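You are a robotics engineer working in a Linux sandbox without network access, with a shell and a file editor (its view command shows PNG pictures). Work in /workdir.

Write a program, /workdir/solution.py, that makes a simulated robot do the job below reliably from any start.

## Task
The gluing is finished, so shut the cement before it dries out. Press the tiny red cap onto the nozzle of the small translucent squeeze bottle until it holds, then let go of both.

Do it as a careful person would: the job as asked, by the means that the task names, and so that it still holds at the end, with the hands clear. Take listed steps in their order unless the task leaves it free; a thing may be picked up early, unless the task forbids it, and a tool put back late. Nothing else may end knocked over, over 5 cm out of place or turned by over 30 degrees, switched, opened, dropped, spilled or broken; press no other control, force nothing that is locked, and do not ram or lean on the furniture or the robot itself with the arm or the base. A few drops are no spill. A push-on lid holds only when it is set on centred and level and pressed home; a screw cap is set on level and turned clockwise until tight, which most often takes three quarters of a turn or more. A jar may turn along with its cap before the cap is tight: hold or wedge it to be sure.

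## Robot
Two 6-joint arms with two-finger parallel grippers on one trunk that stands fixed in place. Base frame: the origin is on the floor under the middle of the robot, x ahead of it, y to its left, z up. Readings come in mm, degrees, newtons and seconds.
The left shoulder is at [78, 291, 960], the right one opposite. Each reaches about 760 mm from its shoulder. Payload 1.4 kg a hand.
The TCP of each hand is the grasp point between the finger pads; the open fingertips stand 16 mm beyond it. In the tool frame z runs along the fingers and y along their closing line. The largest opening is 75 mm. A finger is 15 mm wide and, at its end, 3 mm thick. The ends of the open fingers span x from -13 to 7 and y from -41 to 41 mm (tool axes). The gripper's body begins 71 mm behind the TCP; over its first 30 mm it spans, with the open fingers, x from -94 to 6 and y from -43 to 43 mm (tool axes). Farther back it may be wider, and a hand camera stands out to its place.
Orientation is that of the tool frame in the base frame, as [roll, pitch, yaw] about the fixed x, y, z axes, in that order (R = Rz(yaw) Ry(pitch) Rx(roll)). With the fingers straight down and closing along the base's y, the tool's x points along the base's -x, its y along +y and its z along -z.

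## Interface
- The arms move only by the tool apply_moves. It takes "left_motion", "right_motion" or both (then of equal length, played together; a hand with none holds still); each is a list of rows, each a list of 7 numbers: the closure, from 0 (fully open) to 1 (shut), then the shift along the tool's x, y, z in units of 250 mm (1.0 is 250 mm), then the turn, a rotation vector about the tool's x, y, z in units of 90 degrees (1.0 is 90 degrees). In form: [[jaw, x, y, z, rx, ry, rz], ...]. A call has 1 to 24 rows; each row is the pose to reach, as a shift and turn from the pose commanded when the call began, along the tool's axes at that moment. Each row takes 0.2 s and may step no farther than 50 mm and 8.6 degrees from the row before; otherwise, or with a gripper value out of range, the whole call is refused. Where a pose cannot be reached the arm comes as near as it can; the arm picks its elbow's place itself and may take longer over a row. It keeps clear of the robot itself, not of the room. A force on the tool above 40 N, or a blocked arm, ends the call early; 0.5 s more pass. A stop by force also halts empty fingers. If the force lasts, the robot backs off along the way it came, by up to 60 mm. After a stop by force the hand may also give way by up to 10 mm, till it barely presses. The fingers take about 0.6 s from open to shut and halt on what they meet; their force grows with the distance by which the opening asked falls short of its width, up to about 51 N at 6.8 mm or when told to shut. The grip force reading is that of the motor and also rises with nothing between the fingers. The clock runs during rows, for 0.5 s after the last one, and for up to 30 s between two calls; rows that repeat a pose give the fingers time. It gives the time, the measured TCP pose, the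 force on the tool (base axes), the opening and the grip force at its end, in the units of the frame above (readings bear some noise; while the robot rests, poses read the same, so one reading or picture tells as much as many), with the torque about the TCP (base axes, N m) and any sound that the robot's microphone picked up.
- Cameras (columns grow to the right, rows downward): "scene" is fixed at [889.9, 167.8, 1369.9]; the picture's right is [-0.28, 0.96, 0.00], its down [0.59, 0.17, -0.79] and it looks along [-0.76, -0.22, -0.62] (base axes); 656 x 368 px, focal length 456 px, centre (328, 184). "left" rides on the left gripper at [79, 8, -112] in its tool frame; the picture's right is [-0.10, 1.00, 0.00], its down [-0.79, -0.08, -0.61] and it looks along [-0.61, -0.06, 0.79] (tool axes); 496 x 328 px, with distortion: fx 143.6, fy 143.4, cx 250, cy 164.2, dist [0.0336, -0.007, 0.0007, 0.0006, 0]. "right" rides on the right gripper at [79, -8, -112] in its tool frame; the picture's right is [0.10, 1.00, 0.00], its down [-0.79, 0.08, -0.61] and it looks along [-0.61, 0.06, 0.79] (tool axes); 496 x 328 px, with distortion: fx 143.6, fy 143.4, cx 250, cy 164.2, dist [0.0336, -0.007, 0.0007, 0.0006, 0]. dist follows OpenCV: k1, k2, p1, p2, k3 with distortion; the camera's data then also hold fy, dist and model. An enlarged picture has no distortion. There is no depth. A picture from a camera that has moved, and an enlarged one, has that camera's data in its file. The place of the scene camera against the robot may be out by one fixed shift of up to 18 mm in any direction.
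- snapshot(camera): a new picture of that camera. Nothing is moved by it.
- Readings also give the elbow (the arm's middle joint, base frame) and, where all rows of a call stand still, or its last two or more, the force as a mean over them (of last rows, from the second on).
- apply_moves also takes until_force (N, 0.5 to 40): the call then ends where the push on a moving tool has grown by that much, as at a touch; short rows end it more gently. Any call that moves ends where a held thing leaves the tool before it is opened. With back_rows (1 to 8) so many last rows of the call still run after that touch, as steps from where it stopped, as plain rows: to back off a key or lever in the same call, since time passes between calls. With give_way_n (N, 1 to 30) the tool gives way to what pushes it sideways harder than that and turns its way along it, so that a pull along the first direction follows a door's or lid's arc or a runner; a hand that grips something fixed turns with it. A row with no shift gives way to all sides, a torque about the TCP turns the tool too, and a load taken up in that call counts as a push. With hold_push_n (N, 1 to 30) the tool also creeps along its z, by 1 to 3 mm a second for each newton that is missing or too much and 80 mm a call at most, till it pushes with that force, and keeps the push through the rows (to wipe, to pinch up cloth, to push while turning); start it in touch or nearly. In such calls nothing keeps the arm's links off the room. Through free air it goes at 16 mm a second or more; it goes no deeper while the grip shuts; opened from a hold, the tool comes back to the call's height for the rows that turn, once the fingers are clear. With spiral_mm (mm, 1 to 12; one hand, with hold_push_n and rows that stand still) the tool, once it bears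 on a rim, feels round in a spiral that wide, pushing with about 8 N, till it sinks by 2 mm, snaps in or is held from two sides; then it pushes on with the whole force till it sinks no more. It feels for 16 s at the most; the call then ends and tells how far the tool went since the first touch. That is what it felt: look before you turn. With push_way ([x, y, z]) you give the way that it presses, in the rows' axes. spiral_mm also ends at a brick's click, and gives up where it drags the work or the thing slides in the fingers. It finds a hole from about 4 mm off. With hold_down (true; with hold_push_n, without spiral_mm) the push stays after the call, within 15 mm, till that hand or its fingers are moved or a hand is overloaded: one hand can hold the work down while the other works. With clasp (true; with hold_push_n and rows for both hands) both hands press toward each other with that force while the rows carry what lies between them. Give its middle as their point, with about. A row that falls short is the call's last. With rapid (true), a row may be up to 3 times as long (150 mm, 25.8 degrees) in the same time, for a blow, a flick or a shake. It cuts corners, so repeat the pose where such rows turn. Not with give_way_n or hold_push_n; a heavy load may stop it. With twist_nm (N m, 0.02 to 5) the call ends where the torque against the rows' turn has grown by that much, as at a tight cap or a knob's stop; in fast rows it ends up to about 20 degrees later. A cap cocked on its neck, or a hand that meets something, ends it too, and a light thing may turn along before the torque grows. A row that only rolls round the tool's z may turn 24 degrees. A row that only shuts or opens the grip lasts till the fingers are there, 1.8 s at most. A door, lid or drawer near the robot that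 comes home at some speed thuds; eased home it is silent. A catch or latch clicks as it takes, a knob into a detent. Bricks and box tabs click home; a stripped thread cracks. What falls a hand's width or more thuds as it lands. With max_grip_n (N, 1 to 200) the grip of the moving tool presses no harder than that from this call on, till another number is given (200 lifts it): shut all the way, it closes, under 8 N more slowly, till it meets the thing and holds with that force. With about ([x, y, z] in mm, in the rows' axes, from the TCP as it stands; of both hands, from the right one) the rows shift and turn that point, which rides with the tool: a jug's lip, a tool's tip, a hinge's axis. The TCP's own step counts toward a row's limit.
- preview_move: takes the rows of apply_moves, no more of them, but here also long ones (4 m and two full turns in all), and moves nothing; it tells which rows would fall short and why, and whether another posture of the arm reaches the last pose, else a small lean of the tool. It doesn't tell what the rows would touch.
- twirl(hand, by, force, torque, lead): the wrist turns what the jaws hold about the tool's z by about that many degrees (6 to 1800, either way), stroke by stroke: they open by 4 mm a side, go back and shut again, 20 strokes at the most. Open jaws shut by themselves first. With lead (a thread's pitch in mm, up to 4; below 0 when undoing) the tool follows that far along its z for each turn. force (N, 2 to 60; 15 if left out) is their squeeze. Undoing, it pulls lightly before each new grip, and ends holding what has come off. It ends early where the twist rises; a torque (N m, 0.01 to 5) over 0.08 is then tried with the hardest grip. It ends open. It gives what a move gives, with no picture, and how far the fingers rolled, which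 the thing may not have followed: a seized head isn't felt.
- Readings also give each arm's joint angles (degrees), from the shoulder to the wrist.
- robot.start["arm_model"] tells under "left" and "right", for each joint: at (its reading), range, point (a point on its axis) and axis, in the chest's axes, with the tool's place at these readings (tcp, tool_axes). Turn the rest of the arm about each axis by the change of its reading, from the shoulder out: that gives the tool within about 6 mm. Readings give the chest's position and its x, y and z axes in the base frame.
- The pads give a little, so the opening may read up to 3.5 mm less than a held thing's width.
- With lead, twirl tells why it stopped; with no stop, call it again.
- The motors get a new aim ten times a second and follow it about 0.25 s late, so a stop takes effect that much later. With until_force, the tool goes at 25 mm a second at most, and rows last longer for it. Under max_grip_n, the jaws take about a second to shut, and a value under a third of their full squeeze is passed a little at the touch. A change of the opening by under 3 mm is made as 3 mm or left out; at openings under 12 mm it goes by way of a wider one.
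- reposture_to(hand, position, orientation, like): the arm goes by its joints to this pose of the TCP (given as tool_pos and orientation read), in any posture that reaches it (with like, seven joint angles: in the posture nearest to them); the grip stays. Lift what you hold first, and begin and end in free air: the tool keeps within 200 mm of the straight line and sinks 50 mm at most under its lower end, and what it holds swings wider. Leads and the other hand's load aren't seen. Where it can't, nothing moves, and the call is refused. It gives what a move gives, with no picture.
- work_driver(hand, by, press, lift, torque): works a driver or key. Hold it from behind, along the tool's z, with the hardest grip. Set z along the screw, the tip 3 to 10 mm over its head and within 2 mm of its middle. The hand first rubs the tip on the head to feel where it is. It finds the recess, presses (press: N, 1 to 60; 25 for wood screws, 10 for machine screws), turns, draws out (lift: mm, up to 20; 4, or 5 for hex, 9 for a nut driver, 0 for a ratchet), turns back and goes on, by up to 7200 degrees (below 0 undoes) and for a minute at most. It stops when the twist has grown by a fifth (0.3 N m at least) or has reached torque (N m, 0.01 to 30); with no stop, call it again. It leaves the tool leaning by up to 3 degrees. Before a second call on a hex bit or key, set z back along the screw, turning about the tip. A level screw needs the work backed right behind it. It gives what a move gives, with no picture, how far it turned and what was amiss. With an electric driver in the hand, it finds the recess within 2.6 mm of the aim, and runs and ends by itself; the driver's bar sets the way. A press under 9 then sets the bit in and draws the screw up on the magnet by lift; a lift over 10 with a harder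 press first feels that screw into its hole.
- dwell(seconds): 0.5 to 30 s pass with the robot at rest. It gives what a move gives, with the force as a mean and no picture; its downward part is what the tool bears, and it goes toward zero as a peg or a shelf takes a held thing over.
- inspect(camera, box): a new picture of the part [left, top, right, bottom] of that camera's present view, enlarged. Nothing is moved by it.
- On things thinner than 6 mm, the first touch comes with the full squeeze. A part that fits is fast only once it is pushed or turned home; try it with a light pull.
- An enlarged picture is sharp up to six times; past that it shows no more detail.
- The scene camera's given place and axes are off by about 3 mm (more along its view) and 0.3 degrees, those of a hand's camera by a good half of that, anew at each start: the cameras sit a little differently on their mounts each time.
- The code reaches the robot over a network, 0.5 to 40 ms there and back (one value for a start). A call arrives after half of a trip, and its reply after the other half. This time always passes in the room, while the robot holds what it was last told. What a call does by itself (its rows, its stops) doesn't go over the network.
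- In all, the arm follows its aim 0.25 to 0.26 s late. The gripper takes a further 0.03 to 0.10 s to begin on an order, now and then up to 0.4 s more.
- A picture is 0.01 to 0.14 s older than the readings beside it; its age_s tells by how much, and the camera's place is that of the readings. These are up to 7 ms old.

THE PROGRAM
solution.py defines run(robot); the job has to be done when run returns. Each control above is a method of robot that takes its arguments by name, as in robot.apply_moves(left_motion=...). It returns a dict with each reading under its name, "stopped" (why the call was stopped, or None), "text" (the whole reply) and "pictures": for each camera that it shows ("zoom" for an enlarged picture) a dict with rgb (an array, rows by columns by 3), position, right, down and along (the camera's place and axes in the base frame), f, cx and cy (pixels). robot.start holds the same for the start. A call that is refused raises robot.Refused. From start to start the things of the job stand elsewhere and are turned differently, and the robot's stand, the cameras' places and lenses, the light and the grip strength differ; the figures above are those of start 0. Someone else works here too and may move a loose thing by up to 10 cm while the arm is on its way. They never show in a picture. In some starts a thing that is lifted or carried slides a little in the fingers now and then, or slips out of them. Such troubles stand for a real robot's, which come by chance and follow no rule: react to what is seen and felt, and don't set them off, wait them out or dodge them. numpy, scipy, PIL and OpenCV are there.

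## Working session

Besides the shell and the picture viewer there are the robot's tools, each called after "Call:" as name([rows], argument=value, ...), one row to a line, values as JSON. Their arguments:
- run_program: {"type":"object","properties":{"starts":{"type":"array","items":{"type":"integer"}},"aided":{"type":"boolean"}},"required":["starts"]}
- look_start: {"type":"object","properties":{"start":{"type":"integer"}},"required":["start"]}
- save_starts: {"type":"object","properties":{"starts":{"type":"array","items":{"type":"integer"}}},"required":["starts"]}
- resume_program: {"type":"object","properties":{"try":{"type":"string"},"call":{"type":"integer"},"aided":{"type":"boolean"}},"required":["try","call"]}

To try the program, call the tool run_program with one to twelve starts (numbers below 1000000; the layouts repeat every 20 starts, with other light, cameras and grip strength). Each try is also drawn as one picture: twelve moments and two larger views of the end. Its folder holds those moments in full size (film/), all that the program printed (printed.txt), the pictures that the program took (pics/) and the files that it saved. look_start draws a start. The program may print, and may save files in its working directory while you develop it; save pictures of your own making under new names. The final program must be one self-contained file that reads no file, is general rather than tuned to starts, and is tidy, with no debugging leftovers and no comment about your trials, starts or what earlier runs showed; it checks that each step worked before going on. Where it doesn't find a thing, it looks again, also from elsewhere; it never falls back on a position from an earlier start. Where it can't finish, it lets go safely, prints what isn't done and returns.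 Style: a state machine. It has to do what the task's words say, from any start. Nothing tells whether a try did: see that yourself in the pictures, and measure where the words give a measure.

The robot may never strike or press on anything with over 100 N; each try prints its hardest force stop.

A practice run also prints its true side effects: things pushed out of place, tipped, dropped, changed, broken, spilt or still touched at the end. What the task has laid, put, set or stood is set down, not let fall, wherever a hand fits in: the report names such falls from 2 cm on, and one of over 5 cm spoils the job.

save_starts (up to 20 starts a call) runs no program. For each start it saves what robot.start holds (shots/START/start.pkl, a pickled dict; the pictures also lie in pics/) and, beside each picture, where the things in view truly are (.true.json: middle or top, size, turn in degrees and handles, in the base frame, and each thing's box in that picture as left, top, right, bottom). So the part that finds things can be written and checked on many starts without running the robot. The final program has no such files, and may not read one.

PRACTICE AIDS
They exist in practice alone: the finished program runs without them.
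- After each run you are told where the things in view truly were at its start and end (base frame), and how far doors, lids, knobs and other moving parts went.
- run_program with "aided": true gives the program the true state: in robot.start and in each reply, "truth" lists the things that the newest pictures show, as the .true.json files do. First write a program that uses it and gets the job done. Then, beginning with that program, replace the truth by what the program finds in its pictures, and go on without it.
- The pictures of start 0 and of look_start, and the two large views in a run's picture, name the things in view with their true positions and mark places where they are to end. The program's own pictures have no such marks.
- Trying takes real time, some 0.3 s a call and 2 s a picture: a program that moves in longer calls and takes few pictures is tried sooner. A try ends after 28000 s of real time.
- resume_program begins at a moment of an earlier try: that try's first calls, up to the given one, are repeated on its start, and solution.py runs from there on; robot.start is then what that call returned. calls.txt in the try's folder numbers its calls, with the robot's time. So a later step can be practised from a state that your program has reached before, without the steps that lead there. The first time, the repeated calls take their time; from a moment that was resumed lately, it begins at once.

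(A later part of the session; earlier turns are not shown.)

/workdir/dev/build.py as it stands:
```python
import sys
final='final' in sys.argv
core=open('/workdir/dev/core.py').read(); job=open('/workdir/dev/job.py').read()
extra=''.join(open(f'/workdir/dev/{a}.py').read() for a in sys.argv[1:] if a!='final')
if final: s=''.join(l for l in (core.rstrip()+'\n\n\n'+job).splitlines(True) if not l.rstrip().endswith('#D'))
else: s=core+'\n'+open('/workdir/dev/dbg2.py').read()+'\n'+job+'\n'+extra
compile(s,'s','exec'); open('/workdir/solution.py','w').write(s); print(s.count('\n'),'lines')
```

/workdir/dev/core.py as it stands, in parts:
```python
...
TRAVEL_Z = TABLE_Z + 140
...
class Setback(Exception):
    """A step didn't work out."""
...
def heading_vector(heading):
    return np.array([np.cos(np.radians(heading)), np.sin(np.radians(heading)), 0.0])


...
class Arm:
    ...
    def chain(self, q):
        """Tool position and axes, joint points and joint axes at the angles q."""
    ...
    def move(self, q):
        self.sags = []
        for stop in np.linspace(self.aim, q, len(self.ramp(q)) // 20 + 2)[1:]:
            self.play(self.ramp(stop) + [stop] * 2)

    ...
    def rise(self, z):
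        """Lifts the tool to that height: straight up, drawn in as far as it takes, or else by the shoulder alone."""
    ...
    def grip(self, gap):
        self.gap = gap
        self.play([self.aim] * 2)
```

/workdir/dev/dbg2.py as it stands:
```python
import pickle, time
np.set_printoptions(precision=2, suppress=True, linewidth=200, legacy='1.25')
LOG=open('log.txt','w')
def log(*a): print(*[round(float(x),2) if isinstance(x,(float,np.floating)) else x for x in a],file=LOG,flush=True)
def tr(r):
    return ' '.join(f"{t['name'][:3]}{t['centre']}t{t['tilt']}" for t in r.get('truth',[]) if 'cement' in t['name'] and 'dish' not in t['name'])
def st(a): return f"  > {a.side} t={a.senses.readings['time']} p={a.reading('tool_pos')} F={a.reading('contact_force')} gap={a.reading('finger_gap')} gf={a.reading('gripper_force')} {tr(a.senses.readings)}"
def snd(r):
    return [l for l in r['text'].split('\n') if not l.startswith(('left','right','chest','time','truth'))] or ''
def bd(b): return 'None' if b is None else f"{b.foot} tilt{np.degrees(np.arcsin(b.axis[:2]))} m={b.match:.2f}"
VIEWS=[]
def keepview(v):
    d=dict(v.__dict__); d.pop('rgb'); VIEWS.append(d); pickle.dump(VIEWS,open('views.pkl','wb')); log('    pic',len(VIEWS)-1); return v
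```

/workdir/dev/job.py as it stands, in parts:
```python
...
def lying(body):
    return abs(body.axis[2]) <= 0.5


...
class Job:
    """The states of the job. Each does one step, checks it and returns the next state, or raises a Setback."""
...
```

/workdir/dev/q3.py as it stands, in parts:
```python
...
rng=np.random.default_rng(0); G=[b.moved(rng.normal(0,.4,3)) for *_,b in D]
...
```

Call:
run_program(starts=[362,363,367,368,369,372,373,374,375,376,378,379], aided=true)

```text
start 362: the program ran to its end; ended at 88 s after 57 calls; force stops 0; side effects: none; picture: runs/047_start362/film.png
truly, at the start (base frame, mm): squeeze bottle of plastic cement middle [475.0, 1.0, 791.0], turned -86.0 degrees; square yellow-rimmed tray middle [469.0, 346.0, 760.0], turned -42.0 degrees
truly, at the end (base frame, mm): squeeze bottle of plastic cement middle [476.0, 2.0, 791.0], turned -86.0 degrees; square yellow-rimmed tray middle [469.0, 346.0, 760.0], turned -42.0 degrees; red cap of the cement bottle middle [476.0, 2.0, 834.0], turned -36.0 degrees
truly, parts that move: thumb key of the lighter slides from 0 (shut) to 5 (open) mm: -0 at the start, -0 to -0 on the way, -0 at the end
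The cap is pressed onto the bottle.

start 363: the program ran to its end; ended at 105 s after 60 calls; force stops 0; side effects: none; picture: runs/047_start363/film.png
truly, at the start (base frame, mm): squeeze bottle of plastic cement middle [556.0, 18.0, 791.0], turned 150.0 degrees; red cap of the cement bottle middle [608.0, -14.0, 756.0], turned -45.0 degrees
truly, at the end (base frame, mm): squeeze bottle of plastic cement middle [557.0, 19.0, 791.0], turned 151.0 degrees; square yellow-rimmed tray middle [504.0, 381.0, 760.0], turned -42.0 degrees; red cap of the cement bottle middle [557.0, 19.0, 834.0], turned -89.0 degrees
truly, parts that move: thumb key of the lighter slides from 0 (shut) to 5 (open) mm: -0 at the start, -0 to -0 on the way, -0 at the end
The cap is pressed onto the bottle.

start 367: the program ran to its end; ended at 104 s after 69 calls; force stops 0; side effects: none; picture: runs/047_start367/film.png
truly, at the start (base frame, mm): squeeze bottle of plastic cement middle [419.0, 18.0, 791.0], turned 110.0 degrees; square yellow-rimmed tray middle [469.0, 416.0, 760.0], turned -42.0 degrees; red cap of the cement bottle middle [573.0, 21.0, 756.0], turned -45.0 degrees
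truly, at the end (base frame, mm): squeeze bottle of plastic cement middle [420.0, 19.0, 791.0], turned 110.0 degrees; square yellow-rimmed tray middle [469.0, 416.0, 760.0], turned -42.0 degrees; red cap of the cement bottle middle [420.0, 19.0, 834.0], turned -37.0 degrees
truly, parts that move: thumb key of the lighter slides from 0 (shut) to 5 (open) mm: -0 at the start, -0 to -0 on the way, -0 at the end
The cap is pressed onto the bottle.

start 368: the program ran to its end; ended at 90 s after 59 calls; force stops 0; side effects: none; picture: runs/047_start368/film.png
truly, at the start (base frame, mm): squeeze bottle of plastic cement middle [639.0, 30.0, 791.0], turned 175.0 degrees; square yellow-rimmed tray middle [539.0, 346.0, 760.0], turned -42.0 degrees; red cap of the cement bottle middle [643.0, -49.0, 756.0], turned -45.0 degrees
truly, at the end (base frame, mm): squeeze bottle of plastic cement middle [638.0, 30.0, 791.0], turned 175.0 degrees; square yellow-rimmed tray middle [539.0, 346.0, 760.0], turned -42.0 degrees
The cap is pressed onto the bottle.

start 369: the program ran to its end; ended at 96 s after 56 calls; force stops 0; side effects: none; picture: runs/047_start369/film.png
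truly, at the start (base frame, mm): squeeze bottle of plastic cement middle [613.0, 101.0, 791.0], turned 117.0 degrees; square yellow-rimmed tray middle [504.0, 311.0, 760.0], turned -42.0 degrees; red cap of the cement bottle middle [608.0, -85.0, 756.0], turned -45.0 degrees
truly, at the end (base frame, mm): squeeze bottle of plastic cement middle [614.0, 101.0, 791.0], turned 118.0 degrees; square yellow-rimmed tray middle [504.0, 311.0, 760.0], turned -42.0 degrees; red cap of the cement bottle middle [614.0, 101.0, 834.0], turned -34.0 degrees; sponge middle [375.0, 658.0, 769.0]
The cap is pressed onto the bottle.

start 372: the program ran to its end; ended at 95 s after 59 calls; force stops 0; side effects: none; picture: runs/047_start372/film.png
truly, at the start (base frame, mm): squeeze bottle of plastic cement middle [466.0, 8.0, 791.0], turned 62.0 degrees; square yellow-rimmed tray middle [469.0, 275.0, 760.0], turned -42.0 degrees
truly, at the end (base frame, mm): squeeze bottle of plastic cement middle [466.0, 9.0, 791.0], turned 61.0 degrees; square yellow-rimmed tray middle [469.0, 275.0, 760.0], turned -42.0 degrees; red cap of the cement bottle middle [466.0, 9.0, 834.0], turned -39.0 degrees; sponge middle [339.0, 622.0, 769.0]; mobile phone middle [612.0, 429.0, 754.0], turned 23.0 degrees
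The cap is pressed onto the bottle.

start 373: the program ran to its end; ended at 90 s after 59 calls; force stops 0; side effects: none; picture: runs/047_start373/film.png
truly, at the start (base frame, mm): squeeze bottle of plastic cement middle [513.0, -103.0, 791.0], turned -153.0 degrees; square yellow-rimmed tray middle [469.0, 275.0, 760.0], turned -42.0 degrees
truly, at the end (base frame, mm): squeeze bottle of plastic cement middle [514.0, -103.0, 791.0], turned -153.0 degrees; square yellow-rimmed tray middle [469.0, 275.0, 760.0], turned -42.0 degrees; red cap of the cement bottle middle [513.0, -103.0, 834.0], turned -30.0 degrees; sponge middle [339.0, 622.0, 769.0]; mobile phone middle [612.0, 429.0, 754.0], turned 23.0 degrees
The cap is pressed onto the bottle.

start 374: the program ran to its end; ended at 79 s after 54 calls; force stops 0; side effects: none; picture: runs/047_start374/film.png
truly, at the start (base frame, mm): squeeze bottle of plastic cement middle [512.0, -7.0, 791.0], turned -169.0 degrees; red cap of the cement bottle middle [537.0, -85.0, 756.0], turned -45.0 degrees; square yellow-rimmed tray middle [433.0, 311.0, 760.0], turned -42.0 degrees
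truly, at the end (base frame, mm): squeeze bottle of plastic cement middle [512.0, -7.0, 791.0], turned -169.0 degrees; square yellow-rimmed tray middle [433.0, 311.0, 760.0], turned -42.0 degrees; red cap of the cement bottle middle [512.0, -7.0, 834.0], turned -42.0 degrees; sponge middle [304.0, 658.0, 769.0]; mobile phone middle [577.0, 464.0, 754.0], turned 23.0 degrees
The cap is pressed onto the bottle.

start 375: the program ran to its end; ended at 83 s after 56 calls; force stops 0; side effects: none; picture: runs/047_start375/film.png
truly, at the start (base frame, mm): squeeze bottle of plastic cement middle [530.0, -102.0, 791.0], turned 80.0 degrees; square yellow-rimmed tray middle [504.0, 310.0, 760.0], turned -42.0 degrees; red cap of the cement bottle middle [608.0, -85.0, 756.0], turned -45.0 degrees
truly, at the end (base frame, mm): squeeze bottle of plastic cement middle [531.0, -101.0, 791.0], turned 81.0 degrees; square yellow-rimmed tray middle [504.0, 310.0, 760.0], turned -42.0 degrees; red cap of the cement bottle middle [531.0, -101.0, 834.0], turned -54.0 degrees; sponge middle [375.0, 658.0, 769.0]
The cap is pressed onto the bottle.

start 376: the program ran to its end; ended at 78 s after 53 calls; force stops 0; side effects: none; picture: runs/047_start376/film.png
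truly, at the start (base frame, mm): squeeze bottle of plastic cement middle [523.0, -14.0, 791.0], turned 145.0 degrees; red cap of the cement bottle middle [537.0, -85.0, 756.0], turned -45.0 degrees; square yellow-rimmed tray middle [433.0, 311.0, 760.0], turned -42.0 degrees
truly, at the end (base frame, mm): squeeze bottle of plastic cement middle [524.0, -14.0, 791.0], turned 145.0 degrees; square yellow-rimmed tray middle [433.0, 311.0, 760.0], turned -42.0 degrees; red cap of the cement bottle middle [524.0, -14.0, 834.0], turned -47.0 degrees; sponge middle [304.0, 658.0, 769.0]; mobile phone middle [577.0, 464.0, 754.0], turned 23.0 degrees
The cap is pressed onto the bottle.

start 378: the program ran to its end; ended at 82 s after 56 calls; force stops 0; side effects: none; picture: runs/047_start378/film.png
truly, at the start (base frame, mm): squeeze bottle of plastic cement middle [320.0, 127.0, 791.0], turned -2.0 degrees; square yellow-rimmed tray middle [433.0, 381.0, 760.0], turned -42.0 degrees; red cap of the cement bottle middle [537.0, -14.0, 756.0], turned -45.0 degrees
truly, at the end (base frame, mm): squeeze bottle of plastic cement middle [320.0, 128.0, 791.0], turned -2.0 degrees; red cap of the cement bottle middle [320.0, 128.0, 834.0], turned -18.0 degrees; square yellow-rimmed tray middle [433.0, 381.0, 760.0], turned -42.0 degrees
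The cap is pressed onto the bottle.

start 379: the program ran to its end; ended at 90 s after 59 calls; force stops 0; side effects: none; picture: runs/047_start379/film.png
truly, at the start (base frame, mm): squeeze bottle of plastic cement middle [435.0, -76.0, 791.0], turned -91.0 degrees; red cap of the cement bottle middle [573.0, -120.0, 756.0], turned -45.0 degrees; square yellow-rimmed tray middle [469.0, 275.0, 760.0], turned -42.0 degrees
truly, at the end (base frame, mm): squeeze bottle of plastic cement middle [436.0, -75.0, 791.0], turned -91.0 degrees; square yellow-rimmed tray middle [469.0, 275.0, 760.0], turned -42.0 degrees; red cap of the cement bottle middle [436.0, -75.0, 834.0], turned -34.0 degrees; mobile phone middle [612.0, 429.0, 754.0], turned 23.0 degrees
The cap is pressed onto the bottle.
```

```bash
cd /workdir; cat > dev/x13.py <<'E'
_carry=Job.carry; _grasps=Job.grasps
def carry(self):
    if not hasattr(self,'dropped'):
        self.dropped=True
        a=self.worker; rng=np.random.default_rng(int(a.robot.start['pictures']['scene']['rgb'].sum())%9973)
        a.rise(TRAVEL_Z-20); p,R=a.chain(a.aim)[:2]
        q=a.aim.copy(); q[5]+=rng.choice([-1,1])*rng.uniform(60,100); q[5]=np.clip(q[5],-110,110); q[4]+=rng.uniform(-30,30); q[3]+=rng.uniform(0,25)
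        a.move(q); a.grip(22); log('DROPPED',st(a))
        self.force_ends=rng.random()<.5
        raise Setback('test drop')
    return _carry(self)
def grasps(self,arm):
    for h,l,c in _grasps(self,arm):
        if getattr(self,'force_ends',0) and len(self.grasps_tried)==1 and lying(self.cap) and abs(heading_vector(h)@self.cap.axis)>.5: c+=40
        yield h,l,c
Job.carry=carry; Job.grasps=grasps
E
python3 dev/build.py x13
```

```text
1308 lines
```

Call:
run_program(starts=[380,381,382,384,385,387,388,389,390,392,397,399], aided=true)

```text
start 380: the program ran to its end; ended at 182 s after 116 calls; force stops 0; side effects: none; picture: runs/048_start380/film.png
truly, at the start (base frame, mm): squeeze bottle of plastic cement middle [337.0, 43.0, 791.0], turned 175.0 degrees; square yellow-rimmed tray middle [469.0, 346.0, 760.0], turned -42.0 degrees
truly, at the end (base frame, mm): squeeze bottle of plastic cement middle [337.0, 43.0, 791.0], turned 175.0 degrees; red cap of the cement bottle middle [337.0, 43.0, 834.0], turned -176.0 degrees; square yellow-rimmed tray middle [469.0, 346.0, 760.0], turned -42.0 degrees
Setback in carry: test drop.
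The cap is pressed onto the bottle.

start 381: the program ran to its end; ended at 269 s after 166 calls; force stops 0; side effects: none; picture: runs/048_start381/film.png
truly, at the start (base frame, mm): squeeze bottle of plastic cement middle [409.0, -22.0, 791.0], turned 127.0 degrees; red cap of the cement bottle middle [573.0, -49.0, 756.0], turned -45.0 degrees; square yellow-rimmed tray middle [469.0, 346.0, 760.0], turned -42.0 degrees
truly, at the end (base frame, mm): squeeze bottle of plastic cement middle [410.0, -22.0, 791.0], turned 127.0 degrees; square yellow-rimmed tray middle [469.0, 346.0, 760.0], turned -42.0 degrees; red cap of the cement bottle middle [410.0, -22.0, 834.0], turned -12.0 degrees
Setback in carry: test drop.
The cap is pressed onto the bottle.

start 382: the program ran to its end; ended at 274 s after 158 calls; force stops 0; side effects: none; picture: runs/048_start382/film.png
truly, at the start (base frame, mm): squeeze bottle of plastic cement middle [475.0, 1.0, 791.0], turned -86.0 degrees; red cap of the cement bottle middle [573.0, -49.0, 756.0], turned -45.0 degrees; square yellow-rimmed tray middle [469.0, 346.0, 760.0], turned -42.0 degrees
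truly, at the end (base frame, mm): squeeze bottle of plastic cement middle [476.0, 1.0, 791.0], turned -86.0 degrees; square yellow-rimmed tray middle [469.0, 346.0, 760.0], turned -42.0 degrees; red cap of the cement bottle middle [476.0, 1.0, 834.0], turned -24.0 degrees
Setback in carry: test drop.
Setback in approach: the cap rests otherwise than it seemed.
The cap is pressed onto the bottle.

start 384: the program ran to its end; ended at 200 s after 126 calls; force stops 0; side effects: none; picture: runs/048_start384/film.png
truly, at the start (base frame, mm): squeeze bottle of plastic cement middle [342.0, 26.0, 791.0], turned -171.0 degrees; red cap of the cement bottle middle [537.0, -14.0, 756.0], turned -45.0 degrees; square yellow-rimmed tray middle [433.0, 381.0, 760.0], turned -42.0 degrees
truly, at the end (base frame, mm): squeeze bottle of plastic cement middle [343.0, 26.0, 791.0], turned -171.0 degrees; square yellow-rimmed tray middle [433.0, 381.0, 760.0], turned -42.0 degrees; red cap of the cement bottle middle [343.0, 26.0, 834.0], turned 167.0 degrees
Setback in carry: test drop.
The cap is pressed onto the bottle.

start 385: the program ran to its end; ended at 180 s after 115 calls; force stops 0; side effects: none; picture: runs/048_start385/film.png
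truly, at the start (base frame, mm): squeeze bottle of plastic cement middle [368.0, 53.0, 791.0], turned -22.0 degrees; square yellow-rimmed tray middle [469.0, 275.0, 760.0], turned -42.0 degrees; red cap of the cement bottle middle [573.0, -120.0, 756.0], turned -45.0 degrees
truly, at the end (base frame, mm): squeeze bottle of plastic cement middle [369.0, 53.0, 791.0], turned -22.0 degrees; red cap of the cement bottle middle [369.0, 53.0, 834.0], turned -168.0 degrees; square yellow-rimmed tray middle [469.0, 275.0, 760.0], turned -42.0 degrees; sponge middle [339.0, 622.0, 769.0]; mobile phone middle [612.0, 429.0, 754.0], turned 23.0 degrees
Setback in carry: test drop.
The cap is pressed onto the bottle.

start 387: the program ran to its end; ended at 246 s after 157 calls; force stops 0; side effects: none; picture: runs/048_start387/film.png
truly, at the start (base frame, mm): squeeze bottle of plastic cement middle [419.0, 18.0, 791.0], turned 110.0 degrees; red cap of the cement bottle middle [573.0, 21.0, 756.0], turned -45.0 degrees; square yellow-rimmed tray middle [469.0, 416.0, 760.0], turned -42.0 degrees
truly, at the end (base frame, mm): squeeze bottle of plastic cement middle [420.0, 17.0, 791.0], turned 110.0 degrees; square yellow-rimmed tray middle [469.0, 416.0, 760.0], turned -42.0 degrees; red cap of the cement bottle middle [420.0, 17.0, 834.0], turned 172.0 degrees
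Setback in carry: test drop.
The cap is pressed onto the bottle.

start 388: the program ran to its end; ended at 271 s after 170 calls; force stops 0; side effects: none; picture: runs/048_start388/film.png
truly, at the start (base frame, mm): squeeze bottle of plastic cement middle [639.0, 30.0, 791.0], turned 175.0 degrees; square yellow-rimmed tray middle [539.0, 346.0, 760.0], turned -42.0 degrees; red cap of the cement bottle middle [643.0, -49.0, 756.0], turned -45.0 degrees
truly, at the end (base frame, mm): squeeze bottle of plastic cement middle [639.0, 30.0, 791.0], turned 175.0 degrees; square yellow-rimmed tray middle [539.0, 346.0, 760.0], turned -42.0 degrees
Setback in carry: test drop.
The cap is pressed onto the bottle.

start 389: the program ran to its end; ended at 155 s after 98 calls; force stops 0; side effects: none; picture: runs/048_start389/film.png
truly, at the start (base frame, mm): squeeze bottle of plastic cement middle [613.0, 101.0, 791.0], turned 117.0 degrees; square yellow-rimmed tray middle [504.0, 310.0, 760.0], turned -42.0 degrees; red cap of the cement bottle middle [608.0, -85.0, 756.0], turned -45.0 degrees
truly, at the end (base frame, mm): squeeze bottle of plastic cement middle [614.0, 101.0, 791.0], turned 117.0 degrees; square yellow-rimmed tray middle [504.0, 310.0, 760.0], turned -42.0 degrees; red cap of the cement bottle middle [614.0, 101.0, 834.0], turned 53.0 degrees; sponge middle [375.0, 658.0, 769.0]
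Setback in carry: test drop.
The cap is pressed onto the bottle.

start 390: the program ran to its end; ended at 277 s after 171 calls; force stops 0; side effects: none; picture: runs/048_start390/film.png
truly, at the start (base frame, mm): squeeze bottle of plastic cement middle [363.0, 31.0, 791.0], turned -114.0 degrees; square yellow-rimmed tray middle [504.0, 311.0, 760.0], turned -42.0 degrees
truly, at the end (base frame, mm): squeeze bottle of plastic cement middle [363.0, 30.0, 791.0], turned -114.0 degrees; red cap of the cement bottle middle [363.0, 30.0, 834.0], turned -107.0 degrees; square yellow-rimmed tray middle [504.0, 311.0, 760.0], turned -42.0 degrees; sponge middle [375.0, 658.0, 769.0]
Setback in carry: test drop.
Setback in approach: the cap rests otherwise than it seemed.
The cap is pressed onto the bottle.

start 392: the program ran to its end; ended at 236 s after 152 calls; force stops 0; side effects: none; picture: runs/048_start392/film.png
truly, at the start (base frame, mm): squeeze bottle of plastic cement middle [466.0, 8.0, 791.0], turned 62.0 degrees; sponge middle [339.0, 622.0, 769.0]; lid middle [548.0, 654.0, 996.0], turned -45.0 degrees; square yellow-rimmed tray middle [469.0, 275.0, 760.0], turned -42.0 degrees; drinking bottle middle [548.0, 654.0, 879.0], turned -45.0 degrees; red cap of the cement bottle middle [573.0, -120.0, 756.0], turned -45.0 degrees; empty clear cup middle [474.0, 728.0, 800.0], turned -45.0 degrees; cap of the light blue marker pen middle [626.0, 583.0, 857.0], turned -45.0 degrees; mobile phone middle [612.0, 429.0, 754.0], turned 23.0 degrees; light blue marker pen middle [626.0, 583.0, 810.0], turned -45.0 degrees; cap of the black marker pen middle [663.0, 581.0, 857.0], turned -45.0 degrees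; lid middle [694.0, 487.0, 866.0], turned -35.0 degrees; navy pen basket middle [643.0, 580.0, 800.0], turned -45.0 degrees
truly, at the end (base frame, mm): squeeze bottle of plastic cement middle [466.0, 8.0, 791.0], turned 61.0 degrees; square yellow-rimmed tray middle [469.0, 275.0, 760.0], turned -42.0 degrees; red cap of the cement bottle middle [466.0, 8.0, 834.0], turned -6.0 degrees; sponge middle [339.0, 622.0, 769.0]; mobile phone middle [612.0, 429.0, 754.0], turned 23.0 degrees
Setback in carry: test drop.
Setback in grasp: the fingers don't come to rest round the cap.
The cap is pressed onto the bottle.

start 397: the program ran to its end; ended at 488 s after 293 calls; force stops 0; side effects: none; picture: runs/048_start397/film.png
truly, at the start (base frame, mm): squeeze bottle of plastic cement middle [423.0, 38.0, 791.0], turned -136.0 degrees; square yellow-rimmed tray middle [469.0, 417.0, 760.0], turned -42.0 degrees
truly, at the end (base frame, mm): squeeze bottle of plastic cement middle [423.0, 38.0, 791.0], turned -136.0 degrees; square yellow-rimmed tray middle [469.0, 417.0, 760.0], turned -42.0 degrees
Setback in carry: test drop.
Setback in approach: the cap rests otherwise than it seemed.
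Setback in grasp: the cap isn't where it was.
Setback in approach: the cap rests otherwise than it seemed.
Setback in grasp: the cap isn't where it was.
Setback in approach: the cap rests otherwise than it seemed.
Setback in grasp: the cap isn't where it was.
Setback in approach: the cap rests otherwise than it seemed.
Setback in approach: the cap rests otherwise than it seemed.
Setback in approach: the cap rests otherwise than it seemed.
Setback in put_down: the cap isn't in the fingers.
No grasp is left that would bring the cap to the nozzle.
Not done: the cap isn't pressed onto the bottle.

start 399: the program ran to its end; ended at 215 s after 138 calls; force stops 0; side effects: none; picture: runs/048_start399/film.png
truly, at the start (base frame, mm): squeeze bottle of plastic cement middle [435.0, -76.0, 791.0], turned -91.0 degrees; square yellow-rimmed tray middle [469.0, 275.0, 760.0], turned -42.0 degrees
truly, at the end (base frame, mm): squeeze bottle of plastic cement middle [435.0, -76.0, 791.0], turned -91.0 degrees; square yellow-rimmed tray middle [469.0, 275.0, 760.0], turned -42.0 degrees; red cap of the cement bottle middle [435.0, -76.0, 834.0], turned 42.0 degrees; sponge middle [339.0, 622.0, 769.0]; mobile phone middle [612.0, 429.0, 754.0], turned 23.0 degrees
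truly, parts that move: thumb key of the lighter slides from 0 (shut) to 5 (open) mm: -0 at the start, -0 to -0 on the way, -0 at the end
Setback in carry: test drop.
The cap is pressed onto the bottle.
```

```bash
cd /workdir; wc -l dev/core.py dev/job.py; ls; ls dev
```

```text
  631 dev/core.py
  645 dev/job.py
 1276 total
dev
pics
runs
shots
solution.py
start0
build.py
core.py
core2.py
core_v1.py
core_v2.py
core_v3.py
core_v5.py
core_v6.py
dbg.py
dbg2.py
ds.py
e1.py
e10.py
e11.py
e2.py
e3.py
e4.py
e5.py
e6.py
e7.py
e8.py
e9.py
ed.py
fake.py
g1.py
g2.py
g3.py
g4.py
g5.py
g6.py
g7.py
g8.py
g9.py
job.py
job_v1.py
job_v2.py
job_v3.py
job_v5.py
job_v6.py
kin.py
last.sh
lg.sh
lib.py
mc.py
mont.py
moved.py
n1.py
p1.py
p2.py
pic.py
q1.py
q2.py
q3.py
q4.py
q5.py
q6.py
q7.py
q8.py
slides.py
stat.py
sum.sh
t1.py
t2.py
t3.py
t4.py
t5.py
vis.py
x1.py
x10.py
x11.py
x12.py
x13.py
x2.py
x3.py
x4.py
x5.py
x6.py
x7.py
x8.py
x9.py
```

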